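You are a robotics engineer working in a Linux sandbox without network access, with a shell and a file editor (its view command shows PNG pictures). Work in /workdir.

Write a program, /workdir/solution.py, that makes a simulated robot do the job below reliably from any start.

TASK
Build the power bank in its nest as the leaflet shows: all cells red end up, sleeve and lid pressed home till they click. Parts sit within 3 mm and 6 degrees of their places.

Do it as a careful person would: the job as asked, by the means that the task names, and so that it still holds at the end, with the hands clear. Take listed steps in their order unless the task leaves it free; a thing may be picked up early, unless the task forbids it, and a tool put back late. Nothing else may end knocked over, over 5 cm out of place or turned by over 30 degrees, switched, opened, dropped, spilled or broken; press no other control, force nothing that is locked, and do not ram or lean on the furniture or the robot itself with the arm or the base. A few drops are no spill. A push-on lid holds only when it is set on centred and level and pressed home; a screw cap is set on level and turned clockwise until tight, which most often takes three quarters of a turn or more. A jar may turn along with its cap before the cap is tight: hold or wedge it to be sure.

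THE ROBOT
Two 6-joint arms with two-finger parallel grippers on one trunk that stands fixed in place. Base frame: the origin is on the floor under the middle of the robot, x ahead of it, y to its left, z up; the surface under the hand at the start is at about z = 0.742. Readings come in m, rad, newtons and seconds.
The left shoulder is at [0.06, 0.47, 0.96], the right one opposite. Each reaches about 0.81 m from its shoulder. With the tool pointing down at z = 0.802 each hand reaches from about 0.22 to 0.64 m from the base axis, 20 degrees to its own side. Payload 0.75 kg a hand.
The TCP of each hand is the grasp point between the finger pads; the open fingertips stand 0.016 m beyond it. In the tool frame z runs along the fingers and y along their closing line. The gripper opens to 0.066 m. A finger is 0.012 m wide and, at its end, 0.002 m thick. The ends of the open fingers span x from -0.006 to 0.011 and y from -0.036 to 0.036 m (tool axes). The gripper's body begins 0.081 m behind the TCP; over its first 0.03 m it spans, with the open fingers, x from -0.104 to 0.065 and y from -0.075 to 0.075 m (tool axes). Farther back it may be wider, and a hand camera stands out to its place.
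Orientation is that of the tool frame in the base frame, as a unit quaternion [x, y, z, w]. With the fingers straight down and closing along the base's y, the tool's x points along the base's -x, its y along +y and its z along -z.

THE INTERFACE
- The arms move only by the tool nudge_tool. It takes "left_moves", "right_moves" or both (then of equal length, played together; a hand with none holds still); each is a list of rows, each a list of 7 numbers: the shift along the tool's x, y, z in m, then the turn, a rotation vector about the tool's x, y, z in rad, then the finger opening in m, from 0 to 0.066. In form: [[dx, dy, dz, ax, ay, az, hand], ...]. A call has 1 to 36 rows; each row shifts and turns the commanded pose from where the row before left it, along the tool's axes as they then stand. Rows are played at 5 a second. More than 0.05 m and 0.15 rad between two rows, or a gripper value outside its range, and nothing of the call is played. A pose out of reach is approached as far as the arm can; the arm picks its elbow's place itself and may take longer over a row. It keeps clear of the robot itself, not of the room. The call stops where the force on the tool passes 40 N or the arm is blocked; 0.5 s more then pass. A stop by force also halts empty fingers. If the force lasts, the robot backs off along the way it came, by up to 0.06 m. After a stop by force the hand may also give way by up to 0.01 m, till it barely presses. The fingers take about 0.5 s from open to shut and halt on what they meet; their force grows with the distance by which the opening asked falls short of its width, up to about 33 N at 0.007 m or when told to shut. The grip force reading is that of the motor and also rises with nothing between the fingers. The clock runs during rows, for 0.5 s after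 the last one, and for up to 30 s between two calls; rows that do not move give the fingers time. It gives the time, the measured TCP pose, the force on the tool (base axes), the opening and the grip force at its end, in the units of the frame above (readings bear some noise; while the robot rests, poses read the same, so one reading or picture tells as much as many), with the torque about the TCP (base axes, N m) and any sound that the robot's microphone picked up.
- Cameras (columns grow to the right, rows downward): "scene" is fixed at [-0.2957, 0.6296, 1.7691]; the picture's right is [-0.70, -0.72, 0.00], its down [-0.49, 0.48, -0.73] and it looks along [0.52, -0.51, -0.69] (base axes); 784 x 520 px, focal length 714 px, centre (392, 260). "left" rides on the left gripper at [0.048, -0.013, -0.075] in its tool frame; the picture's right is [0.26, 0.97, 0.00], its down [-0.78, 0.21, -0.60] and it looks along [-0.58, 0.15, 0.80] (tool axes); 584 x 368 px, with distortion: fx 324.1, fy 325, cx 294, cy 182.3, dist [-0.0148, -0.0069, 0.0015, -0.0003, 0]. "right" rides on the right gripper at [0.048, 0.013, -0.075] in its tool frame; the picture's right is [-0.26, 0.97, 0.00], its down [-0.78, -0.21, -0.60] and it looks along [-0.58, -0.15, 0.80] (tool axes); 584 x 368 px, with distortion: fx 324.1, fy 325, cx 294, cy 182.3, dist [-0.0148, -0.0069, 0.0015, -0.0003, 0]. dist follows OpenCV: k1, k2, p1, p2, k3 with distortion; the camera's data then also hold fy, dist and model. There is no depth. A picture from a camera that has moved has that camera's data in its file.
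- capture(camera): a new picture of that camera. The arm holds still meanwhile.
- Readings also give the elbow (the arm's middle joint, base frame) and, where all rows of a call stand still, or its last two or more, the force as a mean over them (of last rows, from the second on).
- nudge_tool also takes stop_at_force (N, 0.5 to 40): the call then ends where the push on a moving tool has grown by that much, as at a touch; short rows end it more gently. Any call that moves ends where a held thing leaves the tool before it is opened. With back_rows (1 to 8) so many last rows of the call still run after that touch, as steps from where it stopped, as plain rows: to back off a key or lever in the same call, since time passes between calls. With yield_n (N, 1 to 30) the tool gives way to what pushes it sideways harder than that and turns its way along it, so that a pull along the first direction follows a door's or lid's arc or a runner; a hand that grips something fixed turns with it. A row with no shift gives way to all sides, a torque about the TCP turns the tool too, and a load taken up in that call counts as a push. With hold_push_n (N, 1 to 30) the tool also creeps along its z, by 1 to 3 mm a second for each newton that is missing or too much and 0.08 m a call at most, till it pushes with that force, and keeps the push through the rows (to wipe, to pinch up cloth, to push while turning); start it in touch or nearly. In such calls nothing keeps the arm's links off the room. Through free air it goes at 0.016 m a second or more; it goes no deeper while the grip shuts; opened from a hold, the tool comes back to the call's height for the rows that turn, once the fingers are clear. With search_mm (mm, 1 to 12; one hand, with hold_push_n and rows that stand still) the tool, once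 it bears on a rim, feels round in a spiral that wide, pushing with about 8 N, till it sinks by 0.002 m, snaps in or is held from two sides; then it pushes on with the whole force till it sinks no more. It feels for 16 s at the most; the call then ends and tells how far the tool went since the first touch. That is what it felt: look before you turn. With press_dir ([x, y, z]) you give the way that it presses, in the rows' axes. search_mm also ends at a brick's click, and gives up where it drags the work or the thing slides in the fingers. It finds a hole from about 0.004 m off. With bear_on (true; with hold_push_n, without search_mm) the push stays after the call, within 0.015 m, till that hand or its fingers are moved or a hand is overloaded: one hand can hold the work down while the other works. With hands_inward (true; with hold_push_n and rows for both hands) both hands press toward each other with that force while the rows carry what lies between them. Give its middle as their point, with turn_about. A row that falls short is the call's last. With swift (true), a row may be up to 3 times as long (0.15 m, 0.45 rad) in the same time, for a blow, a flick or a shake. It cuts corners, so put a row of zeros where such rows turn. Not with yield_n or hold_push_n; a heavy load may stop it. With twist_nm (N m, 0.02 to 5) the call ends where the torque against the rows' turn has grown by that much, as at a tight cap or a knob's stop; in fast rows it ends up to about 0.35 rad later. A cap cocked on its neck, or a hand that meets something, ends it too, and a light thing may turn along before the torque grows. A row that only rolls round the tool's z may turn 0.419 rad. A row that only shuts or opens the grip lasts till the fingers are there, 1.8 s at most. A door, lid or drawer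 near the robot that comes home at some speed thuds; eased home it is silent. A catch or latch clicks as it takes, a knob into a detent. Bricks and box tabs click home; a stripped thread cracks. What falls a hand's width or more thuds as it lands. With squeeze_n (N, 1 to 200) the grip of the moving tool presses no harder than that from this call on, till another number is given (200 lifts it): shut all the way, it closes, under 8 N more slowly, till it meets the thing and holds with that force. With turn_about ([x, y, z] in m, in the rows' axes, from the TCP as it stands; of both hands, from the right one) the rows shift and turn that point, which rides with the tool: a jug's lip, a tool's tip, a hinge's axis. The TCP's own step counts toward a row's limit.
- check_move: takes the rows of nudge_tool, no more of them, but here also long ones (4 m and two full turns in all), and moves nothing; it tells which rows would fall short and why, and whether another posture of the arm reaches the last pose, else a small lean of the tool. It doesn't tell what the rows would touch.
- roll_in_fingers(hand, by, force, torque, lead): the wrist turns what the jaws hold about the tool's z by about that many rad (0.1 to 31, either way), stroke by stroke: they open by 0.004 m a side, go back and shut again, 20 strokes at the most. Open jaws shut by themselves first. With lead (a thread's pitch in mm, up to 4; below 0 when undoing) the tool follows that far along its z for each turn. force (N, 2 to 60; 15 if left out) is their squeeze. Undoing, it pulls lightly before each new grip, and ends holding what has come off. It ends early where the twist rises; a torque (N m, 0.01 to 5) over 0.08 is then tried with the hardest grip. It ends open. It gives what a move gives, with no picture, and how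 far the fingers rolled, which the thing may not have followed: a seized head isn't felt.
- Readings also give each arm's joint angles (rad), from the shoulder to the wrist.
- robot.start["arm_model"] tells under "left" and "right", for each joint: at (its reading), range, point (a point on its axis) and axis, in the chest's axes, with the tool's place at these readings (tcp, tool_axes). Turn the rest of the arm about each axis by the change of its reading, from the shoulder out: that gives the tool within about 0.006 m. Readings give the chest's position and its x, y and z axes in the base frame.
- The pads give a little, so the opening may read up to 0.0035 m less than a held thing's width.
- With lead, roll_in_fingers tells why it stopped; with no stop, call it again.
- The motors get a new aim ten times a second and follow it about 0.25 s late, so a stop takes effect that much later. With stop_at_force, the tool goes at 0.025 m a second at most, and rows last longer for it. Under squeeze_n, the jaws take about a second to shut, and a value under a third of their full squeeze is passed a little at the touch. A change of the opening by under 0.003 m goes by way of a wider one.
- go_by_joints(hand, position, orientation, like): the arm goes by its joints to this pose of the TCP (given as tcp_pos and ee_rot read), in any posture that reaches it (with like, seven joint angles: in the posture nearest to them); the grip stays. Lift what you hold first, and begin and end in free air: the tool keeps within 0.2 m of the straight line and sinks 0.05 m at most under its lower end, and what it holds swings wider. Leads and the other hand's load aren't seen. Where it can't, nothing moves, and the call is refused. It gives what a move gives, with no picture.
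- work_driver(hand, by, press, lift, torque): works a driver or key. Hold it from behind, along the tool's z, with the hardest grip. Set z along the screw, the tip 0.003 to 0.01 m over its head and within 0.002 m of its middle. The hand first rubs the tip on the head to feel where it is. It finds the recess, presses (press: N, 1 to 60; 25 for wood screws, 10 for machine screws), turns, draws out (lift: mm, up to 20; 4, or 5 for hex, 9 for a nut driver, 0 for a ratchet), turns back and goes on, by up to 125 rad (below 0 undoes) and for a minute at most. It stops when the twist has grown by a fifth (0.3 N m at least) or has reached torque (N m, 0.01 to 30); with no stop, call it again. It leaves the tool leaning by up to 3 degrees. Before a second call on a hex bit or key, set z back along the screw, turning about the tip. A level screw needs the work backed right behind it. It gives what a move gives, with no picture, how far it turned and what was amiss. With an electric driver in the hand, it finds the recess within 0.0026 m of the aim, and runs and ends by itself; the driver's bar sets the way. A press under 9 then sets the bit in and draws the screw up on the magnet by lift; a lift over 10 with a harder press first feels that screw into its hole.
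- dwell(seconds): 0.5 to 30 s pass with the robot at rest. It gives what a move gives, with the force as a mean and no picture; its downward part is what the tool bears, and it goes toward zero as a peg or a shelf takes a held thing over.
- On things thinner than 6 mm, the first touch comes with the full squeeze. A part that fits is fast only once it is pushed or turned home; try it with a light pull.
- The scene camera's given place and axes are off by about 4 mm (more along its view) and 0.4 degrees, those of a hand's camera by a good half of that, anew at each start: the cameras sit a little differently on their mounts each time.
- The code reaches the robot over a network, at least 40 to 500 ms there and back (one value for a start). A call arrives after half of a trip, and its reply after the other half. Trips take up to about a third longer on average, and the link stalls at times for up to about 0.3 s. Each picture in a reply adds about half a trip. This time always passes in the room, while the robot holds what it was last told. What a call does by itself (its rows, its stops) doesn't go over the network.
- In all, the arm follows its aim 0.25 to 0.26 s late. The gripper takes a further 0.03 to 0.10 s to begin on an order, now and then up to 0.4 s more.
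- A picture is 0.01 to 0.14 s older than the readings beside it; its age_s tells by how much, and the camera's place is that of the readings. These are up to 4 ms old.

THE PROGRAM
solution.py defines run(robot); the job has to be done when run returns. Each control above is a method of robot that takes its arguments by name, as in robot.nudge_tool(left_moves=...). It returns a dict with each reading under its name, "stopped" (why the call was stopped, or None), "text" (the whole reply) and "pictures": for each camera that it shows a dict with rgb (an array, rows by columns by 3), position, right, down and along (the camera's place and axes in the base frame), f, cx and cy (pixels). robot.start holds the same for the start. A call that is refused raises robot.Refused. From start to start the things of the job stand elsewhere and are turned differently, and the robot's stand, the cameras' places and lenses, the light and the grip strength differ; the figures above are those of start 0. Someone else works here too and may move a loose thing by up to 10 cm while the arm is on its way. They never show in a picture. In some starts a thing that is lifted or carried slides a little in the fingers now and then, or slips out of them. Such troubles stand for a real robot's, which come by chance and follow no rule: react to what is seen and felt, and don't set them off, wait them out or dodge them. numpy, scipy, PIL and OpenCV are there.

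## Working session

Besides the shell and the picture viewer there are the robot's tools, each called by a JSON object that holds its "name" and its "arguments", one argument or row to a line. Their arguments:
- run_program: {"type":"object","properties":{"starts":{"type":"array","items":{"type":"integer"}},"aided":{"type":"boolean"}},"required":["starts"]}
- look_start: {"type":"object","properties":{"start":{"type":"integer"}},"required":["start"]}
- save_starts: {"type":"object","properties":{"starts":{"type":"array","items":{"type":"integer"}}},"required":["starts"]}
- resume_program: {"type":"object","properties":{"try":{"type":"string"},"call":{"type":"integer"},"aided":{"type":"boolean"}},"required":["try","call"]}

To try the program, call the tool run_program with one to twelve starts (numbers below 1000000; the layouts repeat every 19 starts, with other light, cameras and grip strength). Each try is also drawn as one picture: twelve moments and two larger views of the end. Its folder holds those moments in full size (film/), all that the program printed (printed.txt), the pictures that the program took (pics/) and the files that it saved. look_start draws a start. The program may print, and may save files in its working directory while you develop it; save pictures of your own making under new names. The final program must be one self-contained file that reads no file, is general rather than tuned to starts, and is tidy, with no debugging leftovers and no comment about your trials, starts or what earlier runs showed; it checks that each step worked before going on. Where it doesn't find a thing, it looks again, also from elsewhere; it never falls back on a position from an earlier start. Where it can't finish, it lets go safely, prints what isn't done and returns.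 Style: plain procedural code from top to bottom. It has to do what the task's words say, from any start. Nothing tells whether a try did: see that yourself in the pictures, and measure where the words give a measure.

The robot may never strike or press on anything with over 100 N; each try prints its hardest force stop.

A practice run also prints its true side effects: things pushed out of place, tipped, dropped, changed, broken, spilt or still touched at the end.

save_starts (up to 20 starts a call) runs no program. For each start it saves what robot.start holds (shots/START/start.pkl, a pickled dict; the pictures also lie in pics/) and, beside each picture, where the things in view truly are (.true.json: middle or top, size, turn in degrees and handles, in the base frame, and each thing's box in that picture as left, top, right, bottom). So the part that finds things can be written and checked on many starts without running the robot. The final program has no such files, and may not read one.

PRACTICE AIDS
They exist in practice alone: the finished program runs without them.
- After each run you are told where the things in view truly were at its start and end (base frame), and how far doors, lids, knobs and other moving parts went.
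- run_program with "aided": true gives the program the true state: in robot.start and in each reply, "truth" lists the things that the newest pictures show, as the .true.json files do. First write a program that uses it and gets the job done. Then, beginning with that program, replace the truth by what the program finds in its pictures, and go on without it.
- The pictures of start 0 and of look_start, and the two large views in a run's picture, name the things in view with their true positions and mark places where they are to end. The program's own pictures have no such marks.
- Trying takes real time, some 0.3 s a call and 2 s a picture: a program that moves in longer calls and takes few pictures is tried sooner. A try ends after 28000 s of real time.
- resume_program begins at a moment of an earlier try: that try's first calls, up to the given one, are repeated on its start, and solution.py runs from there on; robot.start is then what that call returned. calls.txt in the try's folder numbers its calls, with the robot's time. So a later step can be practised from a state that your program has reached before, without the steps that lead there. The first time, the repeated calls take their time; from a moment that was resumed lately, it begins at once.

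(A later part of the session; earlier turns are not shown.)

```bash
cd /workdir; cat src/c_parts.py src/f_belief.py src/h_look.py
```

```text
# ----------------------------------------------------------------------------
# The kit, the things around it and the gripper, as shapes.
# ----------------------------------------------------------------------------

TABLE, MAT, BARE_TABLE = 0.742, 0.7415, 0.7395
SIDES = (1, -1)
POCKETS = [(x, y) for x in (-22, 0, 22) for y in (-11, 11)]
SWITCH = (0, -11.5)
TIP = np.array([3.6, 0, 16.0]) * MM
TIP_HALF_WIDTH = 4.9 * MM
WIDE_OPEN = 66 * MM


def block(x, y, length, width, radius, z0, z1, inside=EITHER, weight=1.0):
    return solid(x, y, length, width, radius, z0, z1) + rim(x, y, length, width, radius, z1, inside, weight)


def cylinder(diameter, height, weight=1.0):
    radius = diameter / 2
    return (block(0, 0, diameter, diameter, radius, 0, height, EITHER, weight) + ring(0, 0, diameter, 0)
            + flanks(0, 0, diameter, diameter, radius, 0, height))


def board(length, width):
    return block(0, 0, length, width, 2.3, 0, 1.6) + underside(rim(0, 0, length, width, 2.3, 0))


def nest_shape():
    """The nest's origin is the middle of its plate's top; the yellow stripe lies toward -y."""
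    pieces = block(0, 0, 110, 92, 5, -6.5, -0.9, BRIGHTER) + rim(0, -40.35, 60.6, 8.3, 0, 0)
    for k in SIDES:
        pieces += solid(k * 66, 0, 22, 23.5, 0, -6.5, -3.7) + solid(k * 68, 0, 9, 9, 4.5, -3.7, -1)
        pieces += line((k * 77, -11, -3.7), (k * 77, 11, -3.7), (-k, 0, 0), BRIGHTER)
        for m in SIDES:
            pieces += line((k * 57, m * 11.75, -3.7), (k * 76, m * 11.75, -3.7), (0, -m, 0), BRIGHTER)
            pieces += block(k * 41.8, m * 23.65, 4.75, 18.8, 0, 0, 3.2, BRIGHTER, 0.5)
            pieces += block(k * 30.7, m * 30.55, 14.7, 4.75, 0, 0, 3.2, BRIGHTER, 0.5)
    return shape(pieces)


def cap_shape():
    return shape(block(0, 0, 76, 54, 3.5, 0, 7) + rim(0, 0, 76, 54, 3.5, 0, EITHER, 0.5)
                 + rim(0, 0, 72.3, 50.2, 2.2, 13) + rim(0, 0, 69.4, 47.5, 0, 13, DARKER)
                 + rim(0, 0, 69.4, 47.5, 0, 7, BRIGHTER, 0.5) + walls(72.3, 50.2, 1.4, 7, 13, 1))


def green_shape():
    pieces = board(67.5, 45.6)
    for x, y in POCKETS:
        pieces += ring(x, y, 9.5, 2.46, BRIGHTER)
    return shape(pieces)


def cage_shape():
    pieces = (rim(0, 0, 68, 46, 2.5, 36, BRIGHTER) + rim(0, 0, 68, 46, 2.5, 0, BRIGHTER, 0.3)
              + flanks(0, 0, 68, 46, 2.5, 0, 36, BRIGHTER) + walls(68, 46, 2.3, 0, 36, 2)
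              + solid(0, 0, 66, 2.6, 0, 0, 36))
    for x, y in POCKETS:
        pieces += rim(x, y, 19.35, 19.35, 0, 36, DARKER) + underside(rim(x, y, 19.35, 19.35, 0, 0, DARKER))
    for k in SIDES:
        pieces += solid(k * 11, 0, 2.6, 44, 0, 0, 36) + block(k * 11, 0, 4, 4, 2, 36, 79.5, BRIGHTER)
        pieces += flanks(k * 11, 0, 4, 4, 2, 36, 79, EITHER, 0.7)
    return shape(pieces)


def cell_shape():
    return shape(cylinder(18.3, 63.6, 0.5) + block(0, 0, 15.65, 15.65, 7.825, 63.6, 64.5, EITHER, 2)
                 + ring(0, 0, 8, 65))


def blue_shape():
    pieces = board(66, 44)
    for k in SIDES:
        pieces += ring(k * 11, 0, 5.6, 1.6, DARKER, 2) + block(k * 27, 0, 4.9, 36, 0, 1.6, 6.7)
        pieces += rim(k * 27, 0, 4.9, 36, 0, 1.6, DARKER, 0.5) + underside(ring(k * 11, 0, 5.6, 0))
    for x, y in POCKETS:
        pieces += underside(ring(x, y, 9.5, -0.9, BRIGHTER))
    return shape(pieces)


def red_shape():
    pieces = (board(66, 44) + block(-22, -11, 9.5, 9.5, 0, 1.6, 2.4)
              + block(22, -11, 9, 9, 0, 1.6, 5.7) + block(*SWITCH, 7.9, 7.9, 0, 1.6, 3.65, BRIGHTER)
              + block(*SWITCH, 4.8, 4.8, 2.4, 3.65, 7.35, DARKER))
    for k in SIDES:
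        pieces += ring(k * 11, 0, 5.55, 1.6, DARKER, 2) + block(k * 19, 12, 14.7, 7.25, 0, 1.6, 10.1, BRIGHTER)
        pieces += underside(ring(k * 11, 0, 5.55, 0))
    return shape(pieces)


def button_shape():
    return shape(cylinder(12, 10) + block(0, 0, 9.9, 9.9, 4.95, 10, 11.5) + underside(ring(0, 0, 10, 0, DARKER)))


def sleeve_shape():
    return shape(rim(0, 0, 76, 53.9, 4.2, 79.4, BRIGHTER) + rim(0, 0, 72.75, 50.7, 2.7, 79.4, DARKER)
                 + rim(0, 0, 76, 53.9, 4.2, 0, EITHER, 0.7) + flanks(0, 0, 76, 53.9, 4.2, 0, 79.4)
                 + rim(0, 0, 72.75, 50.7, 2.7, 0) + walls(76, 54, 1.6, 0, 79.4, 3))


def lid_shape():
    def holes(z, inside):
        return (ring(*SWITCH, 14.5, z, inside) + rim(19, 12, 15.25, 7.8, 0, z, inside)
                + rim(-19, 12, 15.25, 7.8, 0, z, inside))

    pieces = (block(0, 0, 76, 54, 4.3, 11.4, 13) + holes(13, DARKER) + walls(76, 54, 3.2, 4, 11.4, 3)
              + walls(72.3, 50.2, 1.4, 0, 4, 1))
    pieces += underside(holes(11.3, EITHER) + rim(0, 0, 76, 54, 4.3, 4, EITHER, 0.5)
                        + rim(0, 0, 72.3, 50.2, 2.2, 0, EITHER, 0.3) + rim(0, 0, 69.4, 47.5, 0, 0, DARKER)
                        + rim(0, 0, 69.4, 47.5, 0, 11.3, BRIGHTER, 0.3))
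    for k in range(4):
        pieces += ring(14.2 + 4.57 * k, -12, 2.9, 13, BRIGHTER)
    return shape(pieces)


def stand_shape():
    pieces = block(0, 0, 250, 44, 5, 0, 23)
    for k in range(6):
        pieces += ring(40 * k - 100, 0, 20, 23, DARKER)
    return shape(pieces)


def leaflet_shape():
    """A leaning card whose printed face looks toward -y, with some room to spare round it."""
    return shape(hull([(k * 214, y, z) for k in SIDES for y, z in ((-100, 0), (96, 0), (52, 266))]))


def finger_solids(side, gap):
    """A finger's blade and its root, in the tool frame; `gap` is the opening in millimetres."""
    blade = [(-1.3, 0, 16), (8.5, 0, 16), (-1.3, 2.2, 16), (8.5, 2.2, 16), (-26, 6.4, -50), (22, 6.4, -50),
             (-22, 27, -50), (22, 27, -50), (-16, 21.5, -30), (17.8, 21.5, -30)]
    root = [(x, y, z) for x, z in ((-26, -50), (-22, -78), (22, -78), (31, -56), (31, -46), (20, -34))
            for y in (6.4, 28)]
    return [piece for part in (blade, root) for piece in hull([(x, side * (y + gap / 2), z) for x, y, z in part])]


@lru_cache(64)
def jaws_shape(gap):
    pieces = []
    for k in SIDES:
        y = k * gap / 2
        pieces += finger_solids(k, gap)
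        pieces += line((-1.3, y - k * 0.1, 16), (-14.05, y + k * 3.35, -20), (0.3, k, 0), DARKER)
        pieces += line((8.52, y + k * 2.2, 16), (14.85, y + k * 15.25, -15), (-1, 0, -0.3), DARKER)
        pieces += line((-0.3, y - k * 0.1, 16), (7.5, y - k * 0.1, 16), (0, k, -1), DARKER, 2)
    return shape(pieces)


def hand_shape():
    """The gripper without its fingers: rail, camera, front bracket and wrist."""
    return shape(solid(-3, 0, 68, 152, 0, -108, -75) + solid(48, 0, 38, 50, 0, -100, -67)
                 + solid(-82, 0, 74, 52, 0, -145, -94) + solid(-12, 0, 76, 76, 0, -215, -105))


HAND = hand_shape()
DECK = shape(solid(0, 0, 370, 1300, 0, 800, 838) + solid(0, 470, 350, 150, 0, 820, 915)
             + solid(0, -470, 350, 150, 0, 820, 915))


def kind(form, colour, width=0, height=0, tips=(), folds=1, fair=0.6, good=0.75, foot=(-0.5, 1), marks=()):
    """A part's body has this `width` and `height`, and is gripped with the fingertips at one of the
    heights `tips`. It looks the same after 1 / `folds` of a turn. A fit needs a support of `fair` where
    the thing is expected, and of `good` elsewhere. `foot` is its likely height over the mat with the
    doubt of that, and `marks` are points of a telling colour."""
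    return Record(form=form, cloud=cloud_on(form), colour=colour, width=width * MM, height=height * MM,
                  tips=np.array(tips) * MM, folds=folds, fair=fair, good=good, foot=np.array(foot) * MM, marks=marks)


def dots(colour, xs, ys, z):
    return [(colour, np.array([(x, y, z) for x in xs for y in ys]) * MM)]


ROUND = 24
KINDS = {
    "nest": kind(nest_shape(), "grey", good=0.7, foot=(6.4, 0.5), marks=dots("yellow", (-20, 0, 20), (-40.4,), 0)),
    "stand": kind(stand_shape(), "grey", folds=2, good=0.87),
    "cage": kind(cage_shape(), "grey", 46, 36, (18,), 2, good=0.82),
    "lid": kind(lid_shape(), "dark", 54, 13, (5.5,), fair=0.5),
    "green": kind(green_shape(), "green", 45.6, 1.6, (-1.5,), 2, foot=(12, 4)),
    "blue": kind(blue_shape(), "blue", 44, 1.6, (-3, 0, -1.5), 2, good=0.68, foot=(13, 4)),
    "red": kind(red_shape(), "red", 44, 1.6, (-2.5, 0, -1.5), foot=(12, 4)),
    "sleeve": kind(sleeve_shape(), "teal", 54, 79.4, (55, 35), 2, good=0.65),
    "cap": kind(cap_shape(), "dark", 54, 13, (2.5, 4.5), 2, fair=0.42, good=0.62),
    "cell": kind(cell_shape(), "green", 18.3, 65, (52, 44, 34, 16), ROUND, fair=0.5, good=0.66, foot=(1.5, 3),
                 marks=dots("red", (-4.2, 4.2), (-4.2, 4.2), 64.5)),
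    "button": kind(button_shape(), "orange", 12, 11.5, (4,), ROUND, fair=0.5, good=0.66),
}
# ----------------------------------------------------------------------------
# Belief. One Kalman filter holds the errors of both arms and of all things.
# Each arm has 24 of them: joint zeros, camera mount, base, and a small wobble
# of the tool that fades as the arm moves on. Each thing has six.
# ----------------------------------------------------------------------------

def spread_of(shift, angle):
    """A pose covariance from standard deviations in millimetres and degrees."""
    return np.diag(np.r_[np.broadcast_to(shift, 3) * MM, np.broadcast_to(angle, 3) * DEG] ** 2)


def free_axes(thing, T, shift, tilt, yaw):
    """A covariance for a thing at T that leaves out any turn about a round thing's own axis."""
    spread = spread_of(shift, (tilt, tilt, yaw))
    if thing.folds == ROUND:
        across = np.eye(3) - np.outer(T[:3, 2], T[:3, 2])
        spread[3:, 3:] = across @ spread[3:, 3:] @ across
    return spread


WOBBLE = spread_of(0.2, 0.08)
ARM_SPREAD = block_diag(np.eye(6) * (2 * DEG) ** 2, spread_of(3, 0.3), spread_of(2.5, 0.3), WOBBLE)


def carried_to(origin, point):
    """Turns a step about `origin` into the same step about `point`."""
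    X = np.eye(6)
    X[:3, 3:] = np.cross(np.eye(3), point - origin).T
    return X


def tool_pose(arm, joints=None):
    """Where the tool truly is at these motor angles; at the present ones if none are given."""
    return moved(arm.base @ tool_at(arm.hand, (arm.joints if joints is None else joints) + arm.zeros), arm.wobble)


def motor_angles(arm, T):
    """The motor angles that truly put the tool at T; takes one pose or a stack of them."""
    wobbled = np.array(T)
    wobbled[..., :3, 3] -= arm.wobble[:3]
    wobbled[..., :3, :3] = turn(-arm.wobble[3:]) @ wobbled[..., :3, :3]
    return joints_for(arm.hand, inv(arm.base) @ wobbled) - arm.zeros


def pose_of(thing):
    """A thing's pose in the base frame. While it is held, its own record is in the tool frame."""
    return tool_pose(thing.holder) @ thing.pose if thing.holder else thing.pose


def tool_errors(job, arm, point):
    """How the filter's errors move a point that rides on the tool."""
    tool, J = jacobian(arm.hand, arm.joints + arm.zeros)
    rows = np.zeros((6, len(job.spread)))
    X = carried_to(tool[:3, 3], point)
    rows[:, arm.slot:arm.slot + 24] = np.c_[X @ J, np.zeros((6, 6)), carried_to(SHOULDER[arm.hand], point), X]
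    return rows


def errors_in_view(job, arm, thing):
    """How the filter's errors move a thing against this arm's camera."""
    point, tool = pose_of(thing)[:3, 3], tool_pose(arm)
    rows = -tool_errors(job, arm, point)
    camera = (tool @ arm.mount)[:3, 3]
    rows[:, arm.slot + 6:arm.slot + 12] = -carried_to(camera, point) @ np.kron(np.eye(2), tool[:3, :3])
    if thing.holder:
        rows += tool_errors(job, thing.holder, point)
    if thing.slot is not None:
        axes = tool_pose(thing.holder)[:3, :3] if thing.holder else np.eye(3)
        rows[:, thing.slot:thing.slot + 6] = np.kron(np.eye(2), axes)
    return rows


def believe(job, thing, T, spread, holder=None):
    """Starts a thing's estimate anew."""
    own = slice(thing.slot, thing.slot + 6)
    thing.pose, thing.holder = T, holder
    job.spread[own, :] = job.spread[:, own] = 0
    job.spread[own, own] = spread


def believe_on(job, thing, base, offset, spread):
    """Starts a thing's estimate at an offset from another thing, whose errors it then shares."""
    believe(job, thing, base.pose @ offset, spread)
    own, other = slice(thing.slot, thing.slot + 6), slice(base.slot, base.slot + 6)
    X = carried_to(base.pose[:3, 3], thing.pose[:3, 3])
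    job.spread[own, :] += X @ job.spread[other, :]
    job.spread[:, own] += job.spread[:, other] @ X.T


def doubt(job, thing, spread):
    """Allows for a thing having been shifted a little."""
    job.spread[thing.slot:thing.slot + 6, thing.slot:thing.slot + 6] += spread


def set_joints(job, arm, joints):
    keep = np.exp(-size(joints - arm.joints) / 0.5)
    own = slice(arm.slot + 18, arm.slot + 24)
    arm.joints, arm.wobble = joints, arm.wobble * keep
    job.spread[own, :] *= keep
    job.spread[:, own] *= keep
    job.spread[own, own] += (1 - keep * keep) * WOBBLE


def correct(job, errors):
    for arm in job.arms.values():
        zeros, mount, base, wobble = errors[arm.slot:arm.slot + 24].reshape(4, 6)
        shoulder = pose(SHOULDER[arm.hand])
        arm.zeros, arm.mount, arm.wobble = arm.zeros + zeros, moved(arm.mount, mount), arm.wobble + wobble
        arm.base = moved(shoulder, base) @ inv(shoulder) @ arm.base
    for thing in job.things:
        if thing.pose is not None:
            thing.pose = moved(thing.pose, errors[thing.slot:thing.slot + 6])


def absorb(job, view, thing, fit):
    """Takes a fit into the filter. A second pass and some added doubt make up for large corrections."""
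    seen = inv(view.pose) @ fit.pose
    rows = errors_in_view(job, view.arm, thing)
    gain = job.spread @ rows.T @ np.linalg.inv(np.eye(6) + fit.knowledge @ rows @ job.spread @ rows.T)
    total = np.zeros(len(job.spread))
    for _ in range(2):
        miss = step_between(pose_of(thing), view.pose @ seen) + rows @ total
        errors = gain @ (fit.knowledge @ miss + fit.gradient) - total
        correct(job, errors)
        total += errors
        view.pose = tool_pose(view.arm) @ view.arm.mount
    job.spread -= gain @ fit.knowledge @ rows @ job.spread
    job.spread = (job.spread + job.spread.T) / 2 + np.diag((0.04 * total) ** 2)
# ----------------------------------------------------------------------------
# Looking: every picture keeps the things in it, and the arm's errors, up to date.
# ----------------------------------------------------------------------------

def known(job):
    return [thing for thing in job.things if thing.pose is not None]


def middle_of(thing):
    return apply(pose_of(thing), thing.form["middle"])


def blinds_for(job, view, thing=None):
    """What may hide a thing in this view: the fingers and all other things."""
    jaws = (view.jaws, view.pose @ inv(view.arm.mount), MM)
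    return [jaws] + [(other.form, pose_of(other), 0.3 * MM) for other in known(job) if other is not thing]


def take_view(job, arm):
    view = view_of(job.robot.capture(camera=arm.hand)["pictures"][arm.hand])
    set_joints(job, arm, joints_near(arm.hand, arm.joints, view.stated @ inv(arm.stated_mount), 1e-4))
    view.arm, view.joints, view.pose, view.fits = arm, arm.joints, tool_pose(arm) @ arm.mount, {}
    view.jaws = jaws_shape(round(arm.gap / MM))
    return view


def track(job, view, thing, blinds, leeway=0):
    """Fits a thing where it is expected. A fit that counts goes into the filter."""
    rows = errors_in_view(job, view.arm, thing)
    spread = 2 * rows @ job.spread @ rows.T + spread_of(0.3, 0.2)
    fit = locate(view, thing.form, pose_of(thing), spread, blinds)
    if fit:
        vague = np.trace(spread[:3, :3]) > (12 * MM) ** 2
        support, shown = (thing.good, 0.6) if vague else (thing.fair, 0.15)
        fit.counts = fit.support + leeway > support and fit.shown > shown
        if fit.counts:
            absorb(job, view, thing, fit)
    return fit


def look(job, arm, things):
    view = take_view(job, arm)
    for thing in things:
        if thing.pose is not None:
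            view.fits[thing.name] = track(job, view, thing, blinds_for(job, view, thing))
    return view


def confirmed(view, thing):
    fit = view.fits.get(thing.name)
    return bool(fit) and fit.counts
```

```bash
cd /workdir; cat src/j_plan.py src/g_motion.py
```

```text
# ----------------------------------------------------------------------------
# Planning: which hand, which grip, and whether the thing has to be set down on
# the way so that it can be gripped anew or by the other hand.
# ----------------------------------------------------------------------------

HOVER = 45 * MM
RELAY_COST = 9


def site(base, offset, entry=0.0, lift=0.0, cost=0.0):
    """A place for a thing: an offset from another thing, or a pose if `base` is None. The thing
    first meets something at `entry` above the place, and it is let go at `lift` above it."""
    return Record(base=base, offset=offset, entry=entry, lift=lift, cost=cost)


def pose_at(place):
    return place.base.pose @ place.offset if place.base else place.offset


def spins_of(thing):
    return np.array([level((0, 0, 0), k * 2 * np.pi / thing.folds) for k in range(thing.folds)])


def is_lying(thing):
    """Whether a thing is not upright; for a held one, whether it was picked up so."""
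    return thing.lay if thing.holder else tilt_of(thing.pose) > 0.5


def is_thin(thing):
    """Whether a thing is so thin that, to pick it off the table, the fingertips have to touch that."""
    return thing.height < 5 * MM


def cell_grips(thing):
    """The camera sees a cell swing in the fingers only if it does not look along it."""
    for (rank, height), tilt, flip in itertools.product(enumerate(thing.tips), range(0, 181, 10), (0, np.pi)):
        R = about_y(np.pi - tilt * DEG) @ about_z(flip)
        grip = pose(UP * (height + 4 * MM) - R @ (TIP - 4 * MM * UP), R)
        yield grip, 0.5 * rank + 2 * max(1 - abs(apply(grip, (48 * MM, 0, -75 * MM))[0]) / (25 * MM), 0)


def upright_grips(thing):
    tilts, offsets = range(-44, 45, 4), (0,) if thing.folds == ROUND else range(-24, 25, 8)
    for (rank, height), tilt, flip, x in itertools.product(enumerate(thing.tips), tilts, (0, np.pi), offsets):
        R = about_y(np.pi - tilt * DEG) @ about_z(flip)
        tip = (x * MM, 0, height + TIP_HALF_WIDTH * abs(np.sin(tilt * DEG)))
        yield pose(tip - R @ TIP, R), 1.5 * rank + (x / 13) ** 2


def righting_grips(thing):
    """Grips from all round, for a part that has fallen over."""
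    closing = turn((np.pi / 2 * on_its_side(thing), 0, 0))
    for quarter, along, tilt, flip in itertools.product(range(4), (-0.6, 0, 0.6), range(-60, 61, 10), (0, np.pi)):
        face = pose(UP * thing.height / 2, closing @ about_y(quarter * np.pi / 2))
        length, _, depth = np.abs((2 * thing.form["high"][0], thing.width, thing.height) @ face[:3, :3])
        R = about_y(np.pi - tilt * DEG) @ about_z(flip)
        sunk = min(0.6 * depth + 2 * MM, 12 * MM) - 0.6 * TIP_HALF_WIDTH * abs(np.sin(tilt * DEG))
        if length > 20 * MM or not along:
            yield face @ pose((along * length / 2, 0, depth / 2 - sunk) - R @ TIP, R), 2 * along ** 2


def grips_of(thing):
    """Tool poses in the thing's frame, and their costs."""
    grips = cell_grips if thing.kind == "cell" else righting_grips if is_lying(thing) else upright_grips
    return [np.array(column, float) for column in zip(*grips(thing))]


def posture_cost(arm, tools):
    """How awkward each tool pose is for the arm; infinite where it cannot be held above the table."""
    q = motor_angles(arm, tools)
    bend = np.maximum(q[..., 2] + arm.zeros[2] - ELBOW_CRANK, 0.01)
    tilt = np.arccos(np.clip(-tools[..., 2, 2], -1, 1))
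    cost = (tilt / (45 * DEG)) ** 2 + (0.7 / bend) ** 2 + (0.35 / np.maximum(q[..., 4], 0.01)) ** 2
    lowest = (tools[..., 2, :3] @ HAND["corners"].T).min(axis=-1) + tools[..., 2, 3]
    cost += 50 * np.maximum(q[..., 1] - HIGHEST[1] + 0.1, 0)
    fine = ((q > LOWEST + 0.1) & (q < HIGHEST - (0.1, 0.04, 0.1, 0.1, 0.1, 0.1))).all(axis=-1)
    fine &= (bend > 0.25) & (q[..., 4] > 0.2)
    return np.where(fine & (lowest > TABLE + 17 * MM), cost, np.inf)


def opening_for(thing, margin=None):
    """The opening with this margin a side, or else the one for picking up.
    A lying cell needs less, since it guides the fingers round itself."""
    margin = margin or (2.7 if thing.kind == "cell" and is_lying(thing) else 4) * MM
    return min(width_of(thing) + 2 * margin, WIDE_OPEN)


def crowding(arm, thing, T, tool, opening, cloud):
    """The cost of the hand's nearness to other things while it handles `thing` at T."""
    jaws = jaws_shape(round(opening / MM))
    room = room_to_fixtures(arm, motor_angles(arm, tool), opening)
    if room < 0.8 * MM or lowest_of([(jaws, tool)]) < TABLE - (5 if is_thin(thing) else 2) * MM:
        return np.inf
    room = min(room, room_to_fixtures(arm, motor_angles(arm, raised(tool, 20 * MM)), WIDE_OPEN),
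               distance_to(HAND, tool, np.r_[cloud, apply(T, thing.cloud)]) - 3 * MM, distance_to(jaws, tool, cloud))
    return (3 * MM / room) ** 1.5 if room > 0.8 * MM else np.inf


def leans_for(thing):
    """Slight changes to the first grip, in the thing's frame, for where the plain grips are awkward.
    An upright part is gripped leaning away from the robot; a lying one less deeply, and turned a little."""
    if thing.holder or thing.folds == ROUND and not is_lying(thing):
        return []
    if is_lying(thing):
        shallow = inv(thing.pose) @ raised(thing.pose, 2.5 * MM)
        return [shallow @ pose(R=about_z(spin * DEG)) for spin in ((0, 5, -5) if thing.folds == ROUND else (0,))]
    pivot, side = pose(UP * thing.tips[0]), np.sign(thing.pose[0, 1])
    return [pivot @ pose(R=turn((-side * roll * DEG, 0, 0))) @ inv(pivot) for roll in (4, 8)]


def plan(job, thing, goals, spots, obstacles, lean):
    """The next leg of the cheapest way to one of the goals, or None if there is none.

    Costs are tabled by place, grip (with its hand) and spin. Nearness to other things is
    worked out only for the entries that the cheapest way would use. After setbacks the
    grips' costs are shuffled, so that the same failure is not repeated."""
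    grips, grip_costs = grips_of(thing)
    arms = [arm for arm in job.arms.values() for _ in grips]
    grips, grip_costs = np.r_[grips, grips], np.r_[grip_costs, grip_costs]
    grip_costs += job.dice.uniform(0, 3 * max(job.setbacks - 1, 0), len(grips))
    if thing.holder:
        arms, grips, grip_costs = arms + [thing.holder], np.r_[grips, [inv(thing.pose)]], np.r_[grip_costs, 0]
    spins, cloud = spins_of(thing), cloud_of(other for other in obstacles if other is not thing)
    places = [site(None, pose_of(thing) @ lean)] + goals + spots
    poses = np.array([raised(pose_at(place), place.lift) for place in places])
    table = np.empty((len(places), len(grips), len(spins)))
    for arm in job.arms.values():
        own = np.array([other is arm for other in arms])
        for i, place in enumerate(places):
            tools = poses[i] @ spins @ grips[own, None]
            above = posture_cost(arm, raised(tools, place.entry - place.lift + HOVER))
            table[i, own] = (posture_cost(arm, tools) + 0.2 * above) * (2 if place.base else 1) + place.cost
    if thing.holder:
        table[0] = np.inf
        table[0, -1] = 0
    checked, best, first_spot = {(0, len(grips) - 1, 0)} if thing.holder else set(), table.min(axis=2), 1 + len(goals)
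    while True:
        stops = [best[1:first_spot]]
        for _ in range(2 if spots else 0):
            onward = (best[first_spot:] + grip_costs + np.min(stops[-1], axis=0)).min(axis=1) + RELAY_COST
            stops.append(np.r_[best[1:first_spot], best[first_spot:] + onward[:, None]])
        way, total, i = [], None, 0
        for costs in stops[::-1]:
            by_grip = best[i] + grip_costs + costs.min(axis=0)
            g = by_grip.argmin()
            total = total or by_grip[g]
            way += [(i, g, table[i, g].argmin())]
            i = 1 + costs[:, g].argmin()
            way += [(i, g, table[i, g].argmin())]
            if i < first_spot:
                break
        if not np.isfinite(total):
            return None
        if checked.issuperset(way):
            (_, g, before), (i, _, after) = way[:2]
            return Record(arm=arms[g], grip=lean @ spins[before] @ grips[g], place=places[i], cost=total,
                          spin=spins[after] @ inv(spins[before]), tool=poses[i] @ spins[after] @ grips[g])
        for i, g, s in set(way) - checked:
            checked.add((i, g, s))
            opening = opening_for(thing, 2 * MM if 0 < i < first_spot else None)
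            table[i, g, s] += crowding(arms[g], thing, poses[i], poses[i] @ spins[s] @ grips[g], opening, cloud)
            best[i, g] = table[i, g].min()
# ----------------------------------------------------------------------------
# Motion. The command (`aim`) is kept as motor angles. Friction and weight make
# each joint trail it by an amount that depends on the way the joint last moved.
# ----------------------------------------------------------------------------

STIFFNESS = np.array([220, 220, 300, 60, 100, 10])  # of the joints, in N m per rad


class Trouble(Exception):
    """A step did not work out and has to be looked at and tried again."""


def wrist_reach(arm, joints):
    return size((chain(arm.hand, joints)[2][3] - SHOULDER[arm.hand])[:2])


def play_of(arm, joints):
    """How far the command leads each joint while that moves backward, and forward."""
    raising = -75 * wrist_reach(arm, joints)
    return np.array([[-2.5, raising, -13, -2.5, -4, -2.5], [2.5, -6, 2, 2.5, 3, 2.5]]) * 1e-3


def take_reading(job, reply):
    for arm in job.arms.values():
        set_joints(job, arm, joints_read(reply, arm.hand))
        arm.gap = reply[arm.hand + "_opening"]
    job.reply = reply
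    job.clicks += "snap" in str(reply.get("heard"))
    job.pops += "pop" in str(reply.get("heard"))


def slack_aim(arm):
    return arm.joints + play_of(arm, arm.joints).mean(axis=0)


def lose_aim(arm, why):
    """After a stop, or a move that fell short, the command is no longer known exactly."""
    arm.aim, arm.aim_known = slack_aim(arm), False
    raise Trouble(f"the {arm.hand} arm did not get there ({why})")


def send(job, arm, rows, **options):
    rows = [[float(x) for x in row] + [float(arm.opening)] for row in rows]
    for first in range(0, len(rows), 36):
        take_reading(job, job.robot.nudge_tool(**{arm.hand + "_moves": rows[first:first + 36]}, **options))
        if job.reply["stopped"] or "out of reach" in job.reply["text"]:
            lose_aim(arm, job.reply["stopped"] or "out of reach")


def play(job, arm, aims, stride=35 * MM, rest=0, **options):
    """Moves the command through the given motor angles, at most `stride` a row."""
    rows = []
    for aim in aims:
        for n in itertools.count(1):
            poses = [tool_at(arm.hand, q) for q in np.linspace(arm.aim, aim, n + 1)]
            steps = [step_between(np.eye(4), inv(A) @ B) for A, B in itertools.pairwise(poses)]
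            if all(size(step[:3]) < stride and size(step[3:]) < 0.145 for step in steps):
                break
        rows, arm.aim = rows + steps, aim
    send(job, arm, rows + [np.zeros(6)] * rest, **options)


def name_aim(job, arm, aim):
    """Sets the command outright, by naming its pose. As a sum of steps it drifts, and a stop loses it."""
    T = tool_at(arm.hand, aim)
    with contextlib.suppress(job.robot.Refused):
        take_reading(job, job.robot.go_by_joints(
            hand=arm.hand, position=T[:3, 3].tolist(), orientation=Rotation.from_matrix(T[:3, :3]).as_quat().tolist(),
            like=list(job.reply[arm.hand + "_joint angles"])))
        arm.aim, arm.aim_known = aim, True


def follow(job, arm, path, **options):
    """Takes the joints through the waypoints, with the command leading each by its play."""
    aims, lead = [], arm.aim - arm.joints
    for before, joints in itertools.pairwise([arm.joints, *path]):
        if np.isnan(joints).any():
            raise Trouble("the place is out of reach")
        backward, forward = play_of(arm, joints)
        lead = np.select([joints > before + 0.002, joints < before - 0.002], [forward, backward], lead)
        aims.append(joints + lead)
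    play(job, arm, aims, **options)
    if path and np.abs(arm.joints - path[-1]).max() > 0.06:
        lose_aim(arm, "it stands off its aim")


def shift_aim(job, arm, shift, stride=12 * MM, **options):
    """Shifts the command without turning it, which is the steadiest way for the arm to move."""
    aim = joints_for(arm.hand, moved(tool_at(arm.hand, arm.aim), shift))
    if np.isnan(aim).any():
        raise Trouble("the place is out of reach")
    n = int(size(shift) / stride) + 1
    row = np.r_[shift @ tool_at(arm.hand, arm.aim)[:3, :3] / n, 0, 0, 0]
    arm.aim = aim
    send(job, arm, [row] * n, **options)


def steer(job, arm, miss, sink, free=False):
    """One small step down and against a level miss. It takes up the waist's play at once, and it adds
    nothing where the command already strains. In `free` air only friction holds, so it may strain more."""
    axes, start = about_z(arm.joints[0]), tool_pose(arm)[:3, 3]
    gain, strain = 1.3 if free and arm.sticks else 0.65, 2.2 if free else 1
    outward, across, _ = gain * np.clip(np.r_[miss[:2], 0] @ axes, -3 * MM, 3 * MM)
    lead, (backward, forward) = arm.aim - arm.joints, play_of(arm, arm.joints)
    reach = wrist_reach(arm, arm.joints)
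    if abs(across) > 0.25 * MM:
        across += np.sign(across) * max(0.7 * forward[0] - np.sign(across) * lead[0], 0) * reach
    across = np.clip(across, min((-0.008 * strain - lead[0]) * reach, 0), max((0.008 * strain - lead[0]) * reach, 0))
    if lead[2] < backward[2] - 0.01 * strain if outward > 0 else lead[2] > forward[2] + 0.012 * strain:
        outward = 0
    shift_aim(job, arm, axes @ (outward, across, -sink))
    arm.sticks = abs((tool_pose(arm)[:2, 3] - start[:2]) @ unit(miss[:2])) < 0.15 * size(miss[:2])


def bearing(arm):
    """How far the tool stands above where it would hang in free air: about 0.6 N a millimetre."""
    above = tool_at(arm.hand, arm.joints)[2, 3] - tool_at(arm.hand, arm.aim)[2, 3]
    return above - 3.5 * MM + 0.013 * wrist_reach(arm, arm.joints)


def bear_down(job, arm, anchor, force):
    """Strains each joint by its share of an upright force; a command that is merely lowered would push outward
    just as hard. Only the shoulder moves. The other joints keep the angles `anchor`, in the middle of their play."""
    aim = anchor + play_of(arm, anchor).mean(axis=0)
    aim[1] = arm.joints[1] + play_of(arm, anchor)[1, 1]
    play(job, arm, [aim - force * jacobian(arm.hand, arm.joints)[1][2] / STIFFNESS], stride=5 * MM)


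def slacken(job, arm):
    """Takes the strain out of the command, so that the arm does not spring aside when it is freed."""
    play(job, arm, [slack_aim(arm)], stride=8 * MM)


def set_opening(job, arm, opening, **options):
    arm.opening = float(np.clip(opening, 0, WIDE_OPEN))
    send(job, arm, [np.zeros(6)], **options)
```

```bash
cd /workdir; cat dev/h2.py; cat dev/g.sh; cat dev/ck.py; dev/g.sh 072_start139 700 830 | cut -c1-220 | head -120
```

```text
import pickle,time,traceback
np.set_printoptions(precision=2,suppress=True,linewidth=200)
SC=np.repeat([MM,DEG],3)
LOG=[];VIEWS=[];STATE=None;JOB=[];SUM=[]
f1=lambda v,s=1e3:' '.join('%.1f'%(x*s) for x in v)
_out=open('dbg.txt','w')
def D(*a):
    j=JOB[0] if JOB else None
    print(f'[{j.robot.n if j else 0}]',*a,file=_out,flush=True)
_print=print
def print(*a,**k):
    if not k: D('!!',*a)
    _print(*a,**k)
_steer=steer
def steer(job,arm,miss,sink,free=False):
    LOG.append((arm.hand,arm.aim.copy(),arm.joints.copy(),miss,bearing(arm)));D('      ',f1(miss),'p %.1f'%(bearing(arm)*1e3),'s %.1f'%(sink*1e3),'F' if free else '',f1((arm.aim-arm.joints)[:3]));_steer(job,arm,miss,sink,free)
_bd=bear_down
def bear_down(job,arm,anchor,force):
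    _bd(job,arm,anchor,force);t=load_of(job,arm);pl=t and t.kind in SEATS and seat_under(job,t)
    D('      push',force,f1(step_between(pose_at(pl),pose_of(t))/SC,1) if pl else f1(apply(tool_pose(arm),TIP)),'p %.1f'%(bearing(arm)*1e3),'F',f1(job.reply[arm.hand+'_wrist_force'],1),'lead',f1(arm.aim-arm.joints),'dq',f1(arm.joints-anchor))
def tau(job,arm): return -jacobian(arm.hand,arm.joints)[1].T@np.r_[job.reply[arm.hand+'_wrist_force'],job.reply[arm.hand+'_moment']]
_look=look
def look(job,arm,things):
    before={t.name:t.pose for t in things};v=_look(job,arm,things)
    VIEWS.append(Record(tag='',hand=arm.hand,jpg=cv2.imencode('.jpg',v.rgb,[1,97,cv2.IMWRITE_JPEG_SAMPLING_FACTOR,cv2.IMWRITE_JPEG_SAMPLING_FACTOR_444])[1],stated=v.stated,pose=v.pose,focal=v.focal,centre=v.centre,dist=v.dist,faint=v.faint,joints=arm.joints,gap=arm.gap,tool=tool_pose(arm),tint=arm.tint,mount=arm.mount,poses={t.name:pose_of(t) for t in known(job)},held=[t.name for t in job.things if t.holder],fits={n:f and (f.support,f.shown) for n,f in v.fits.items()}))
    D(f'  look{len(VIEWS)-1}{arm.hand[0]}:',' '.join(f'{n}{"" if f.counts else "?"} {f.support:.2f}/{f.shown:.1f}/{size(job.named[n].pose[:3,3]-before[n][:3,3])*1e3:.1f}' for n,f in v.fits.items() if f))
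    LAST[:]=[v];return v
LAST=[]
_pl=press_lid
def press_lid(job,lid,most):
    D('== press lid',most);SUM.append('P');return _pl(job,lid,most)
_ps=press_sleeve
def press_sleeve(job,t,most):
    D('== press sleeve',most);SUM.append('S');return _ps(job,t,most)
_sin=stands_in_nest
def stands_in_nest(job):
    r=_sin(job);D('  NEST',r,f1(step_between(job.named['nest'].pose,job.named['lid'].pose)/SC,1));return r
_inspect=inspect
def inspect(job,arm,t,place):
    _inspect(job,arm,t,place);v=LAST[0]
    if t.kind in ('blue','red','button','sleeve'):
        ref=job.named['sleeve' if t.kind=='sleeve' else 'cap'];fr=locate(v,ref.form,ref.pose,spread_of(1,.7),blinds_for(job,v,ref));R=fr.pose if fr and t.kind=='sleeve' else ref.pose
        for n in ('cage','blue','red','button'):
            o=job.named[n]
            if o.built:
                f=locate(v,o.form,o.pose,spread_of((1.5,1.5,.3),(.3,.3,1.5)),blinds_for(job,v,o))
                if f and f.shown>.2:
                    d=f.pose[:3,3]-R[:3,3];D('  OFF',t.kind,n,f1(d),'yaw %.1f'%((((yaw_of(f.pose)-yaw_of(R))/DEG+90)%180)-90),'%.2f/%.1f'%(f.support,f.shown))
                    if t.kind=='sleeve' and n=='red': SUM.append('[red '+f1(d[:2])+']')
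def where(t): return f'{t.name} at {f1(middle_of(t))} yaw {yaw_of(pose_of(t))/DEG:.0f} tilt {tilt_of(pose_of(t))/DEG:.0f}'
_lose=lose
def lose(job,t): D('  LOSE',where(t));_lose(job,t)
_discover=discover
def discover(job,view):
    b={t.name for t in known(job)};_discover(job,view)
    for t in known(job):
        if t.name not in b: D('  FOUND',where(t));VIEWS[-1].poses[t.name]=t.pose;VIEWS[-1].fits[t.name]=None
_face=face
def face(job,target,d,thing=None):
    a=_face(job,target,d,thing);D('  face',f1(target),thing and thing.name,a and a.hand);return a
_way_for=way_for
def way_for(job,t,to_seat,ob=None):
    t0=time.process_time();leg=_way_for(job,t,to_seat,ob)
    D('  way',t.name,'held' if t.holder else '','seat' if to_seat else 'aside','free' if ob else '',leg and f'{leg.arm.hand} cost {leg.cost:.1f} final {leg.place.base is not None} tilt {np.arccos(-leg.tool[2,2])/DEG:.0f} camup {leg.tool[2,0]>0} tip {f1(apply(leg.grip,TIP))} lift {leg.place.lift*1e3:.0f} to {f1(pose_at(leg.place)[:3,3])}','t %.1f'%(time.process_time()-t0));return leg
_carry=carry
def carry(job,leg):
    D('==',where(leg.thing),leg.arm.hand,'final',leg.place.base is not None,'t %.0f'%job.reply['t']);SUM.append(leg.thing.name.replace('ell ','')+('' if leg.place.base else '~'));_carry(job,leg)
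_pick_up=pick_up
def pick_up(job,arm,t,grip):
    _pick_up(job,arm,t,grip);D('  held',f1(step_between(inv(grip),t.pose)/SC,1),'gap',arm.gap)
_put_down=put_down
def put_down(job,arm,t,place,spin):
    _put_down(job,arm,t,place,spin);D('  at',f1(step_between(pose_at(place)@spin,pose_of(t))/SC,1),'lift',place.lift,'p %.1f'%(bearing(arm)*1e3))
_slide=slide
def slide(job,t,shift):
    D('== slide',where(t),np.round(np.array(shift)[:,:2]*1e3).tolist());SUM.append('slide');return _slide(job,t,shift)
_sq=square_up
def square_up(job,b,t):
    D('== square');n=job.robot.n;_sq(job,b,t);y=yaw_of(inv(pose_at(b.seat))@b.pose)/DEG;D('  twist %.1f'%y);SUM.append('sq%d:%.1f'%(job.robot.n-n,y))
_ko=knocked_off
def knocked_off(job):
    r=_ko(job)
    if r: D('== KNOCKED');SUM.append('KNOCKED')
    return r
_afs=allow_for_swing
def allow_for_swing(job,v,t):
    b=t.pose;_afs(job,v,t)
    if t.pose is not b: D('  SWUNG',f1(step_between(b,t.pose)/SC,1))
_track=track
def track(job,v,t,bl,*a):
    f=_track(job,v,t,bl,*a)
    if t.holder and t.slot and f and VIEWS: VIEWS[-1].poses[t.name]=pose_of(t);VIEWS[-1].fits[t.name]=(f.support,f.shown);D(f'    load {f.support:.2f}/{f.shown:.1f}',f.counts)
    return f
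_sits_in=sits_in
def sits_in(t,T,place):
    r=_sits_in(t,T,place);D('  sits',r,f1(step_between(pose_at(place),T)/SC,1));return r
_get_ready=get_ready
def get_ready(job):
    checkpoint(job);_get_ready(job)
class Counted:
    def __init__(s,r,n=0): s.r=r;s.n=n;s.start=r.start;s.Refused=r.Refused
    def __getattr__(s,k):
        f=getattr(s.r,k)
        def g(**kw):
            s.n+=1
            try: r=f(**kw)
            except s.Refused as e: D('   REFUSED',k,e);raise
            if r.get('heard'): D('   heard',r['heard']);SUM.append('<'+r['heard']+'>')
            if r.get('stopped'): D('   STOP',r['stopped'],'|',r['text'][:300].replace('\n',' '))
            elif 'reach' in r.get('text',''): D('   TEXT',r['text'][:300].replace('\n',' '))
            return r
        return g
_begin=begin
def checkpoint(job):
    r=job.robot;job.robot=None;rep=job.reply;job.reply={k:v for k,v in rep.items() if k!='pictures'}
    keep=[(t.form,t.cloud) for t in job.things]
    for t in job.things: t.form=t.cloud=None
    pickle.dump(job,open(f'ck_{r.n:04d}.pkl','wb'))
    for t,k in zip(job.things,keep): t.form,t.cloud=k
    job.robot=r;job.reply=rep
def restore(robot):
    import base64,zlib
    job=pickle.loads(zlib.decompress(base64.b85decode(STATE)));job.robot=Counted(robot,STATE_N);vars(job).setdefault('pops',0)
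    for t in job.things:
        vars(t).update(vars(KINDS.get(t.kind) or kind(leaflet_shape(),'pale')))
        for k,x in dict(fallen=False,lay=False,ends_seen=1).items(): vars(t).setdefault(k,x)
    return job
def begin(robot):
    JOB.append(_begin(Counted(robot)));return JOB[0]
_run=run
def run(robot):
    try:
        if STATE:
            job=restore(robot);JOB.append(job);sl=job.named['sleeve']
            if sl.built and not hasattr(sl,'seat'): sl.built=False;sl.seat=seats_for(job,'sleeve')[0];sl.built=True
            left=build(job);finish(job);print('left',left)
        else: _run(robot)
    except Exception: print(traceback.format_exc()[-900:])
    finally:
        job=JOB[0];print(' '.join(SUM),'| calls',job.robot.n,'views',len(VIEWS),'cpu %.0f'%time.process_time(),'MB',__import__('resource').getrusage(0).ru_maxrss//1024);job.robot=None;job.reply=None
        pickle.dump((job,LOG,VIEWS),open('log.pkl','wb'))
#!/bin/bash
# g.sh RUN from to [all]
f=$(ls -d /workdir/runs/$1*/dbg.txt|head -1)
awk -v a=$2 -v b=$3 -v all=$4 '{n=substr($1,2)+0; if(n>=a&&n<=b&&(all!=""||$0!~/^\[[0-9]+\]        /)) print}' $f | cut -c1-230
import sys,glob,base64,zlib,os
f=sorted(glob.glob(f'/workdir/runs/{sys.argv[1]}*/ck_*{sys.argv[2]}*.pkl'))[-1];n=int(os.path.basename(f)[3:7])
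open('/workdir/dev/state.py','w').write(f'STATE={base64.b85encode(zlib.compress(open(f,"rb").read()))!r}\nSTATE_N={n}\n');print(f,n)
[706]   look115l: nest 0.95/0.3/0.0 red 0.85/0.6/0.2
[706]     load 0.87/0.7 True
[711]     load 0.89/0.8 True
[711]   look116l: button 0.89/0.8/0.0 nest 0.98/0.2/0.0 red 0.83/0.6/0.0
[717]   at -0.8 -0.6 1.1 -0.1 -0.5 -0.0 lift 0.0012 p -3.0
[723]   look117l: nest 0.86/0.5/0.1 red 0.76/0.8/0.2 button 0.88/1.0/1.5
[723]   sits True -0.6 -0.9 -1.0 -0.5 3.7 0.0
[723]   OFF button red 0.4 -0.9 83.0 yaw 3.3 0.91/0.8
[723]   OFF button button -11.1 -1.6 86.5 yaw 0.8 0.82/1.0
[723] == square
[726]   face 454.8 -3.4 841.6 red right
[727]   look118r: nest? 0.97/0.1/0.0 red 0.82/0.8/0.6
[730]   look119r: nest 0.83/0.7/0.0 lid 0.91/0.9/0.2
[733]   look120r: nest 0.79/0.4/0.0 lid 0.84/0.5/0.0
[744]   look121r: nest 0.85/0.6/0.0 red 0.89/0.9/1.6 button 0.78/1.0/3.0
[744]   sits True -0.8 -0.6 -2.5 -1.8 -1.0 0.0
[744]   OFF button red 1.3 -1.3 83.2 yaw 1.7 0.89/0.9
[744]   OFF button button -10.7 -2.0 86.5 yaw 1.7 0.74/1.0
[747]   face 455.6 -4.0 841.6 red left
[748]   look122l: nest? 1.00/0.0/0.1 red 0.86/0.9/1.3
[748]   twist 1.4
[748]   way sleeve  seat  right cost 3.9 final True tilt 24 camup True tip 0.0 0.0 57.0 lift 2 to 454.4 -2.7 755.4 t 0.4
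[748] == sleeve at 322.1 -330.7 781.5 yaw 18 tilt 0 right final True t 977
[752]   look123r: sleeve 0.91/1.0/1.1
[755]   look124r: sleeve 0.81/0.9/0.1
[765]   look125r: 
[765]     load 0.31/0.8 False
[766]   look126r: 
[766]     load 0.43/0.8 False
[766]   held 0.6 0.0 -0.9 -0.0 0.2 -0.0 gap 0.0529
[766]   way sleeve held seat  right cost 3.3 final True tilt 23 camup True tip -0.1 0.0 56.0 lift 2 to 454.4 -2.7 755.4 t 0.4
[769]   look127r: nest? 0.54/0.6/0.0
[769]     load 0.43/0.8 False
[770]   look128r: nest? 0.55/0.6/0.0
[770]     load 0.43/0.8 False
[773]   look129r: nest? 0.53/0.4/0.0
[773]     load 0.86/0.8 True
[774]     load 0.87/0.8 True
[774]   look130r: sleeve 0.87/0.8/0.0 nest? 0.80/0.1/0.0
[780]    STOP stopped in row 1 (right hand): the held thing left the tool; the commanded pose is now the measured one | t: 1018.4 left_tcp_pos: [0.2748, 0.448, 1.0097] left_ee_rot: [0.049, 0.996, -0.003, 0.069] left_wris
[780] !! Setback: the right arm did not get there (stopped in row 1 (right hand): the held thing left the tool; the commanded pose is now the measured one).
[780]   face 454.1 -2.4 798.1 sleeve None
[780]   face 454.1 -2.4 798.1 sleeve None
[780]   face 454.1 -2.4 798.1 sleeve None
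[780]   LOSE sleeve at 454.1 -2.4 798.1 yaw -91 tilt 1
[784]   face 520.0 0.0 747.0 None left
[785]   look131l: nest 0.80/0.3/0.0 lid 0.98/0.2/0.2
[787]   face 380.0 0.0 747.0 None left
[788]   look132l: nest 0.92/0.7/0.0 lid 0.87/0.9/0.1
[791]   face 520.0 -60.0 747.0 None right
[792]   look133r: nest 0.87/0.6/0.0
[794]   face 440.4 -4.3 790.0 None right
[795]   look134r: nest 0.89/0.7/0.0
[795]   FOUND sleeve at 466.1 -12.9 788.8 yaw -179 tilt 7
[795]   face 466.1 -12.9 788.8 sleeve None
[797]   face 443.7 -4.5 846.5 button right
[798]   look135r: nest? 0.25/0.1/0.0 button 0.85/1.0/0.1
[798]   way sleeve  seat  None t 13.4
[798]   way sleeve  seat  None t 12.3
[798]   way sleeve  seat free None t 12.3
[798] == slide sleeve at 466.1 -12.9 788.8 yaw -179 tilt 7 [[-25.0, 0.0], [-25.0, 0.0], [-25.0, 0.0], [-25.0, 0.0], [-24.0, -6.0], [-24.0, -6.0]]
[801]   look136r: sleeve? 0.30/0.2/0.0
[804]    heard snap
```

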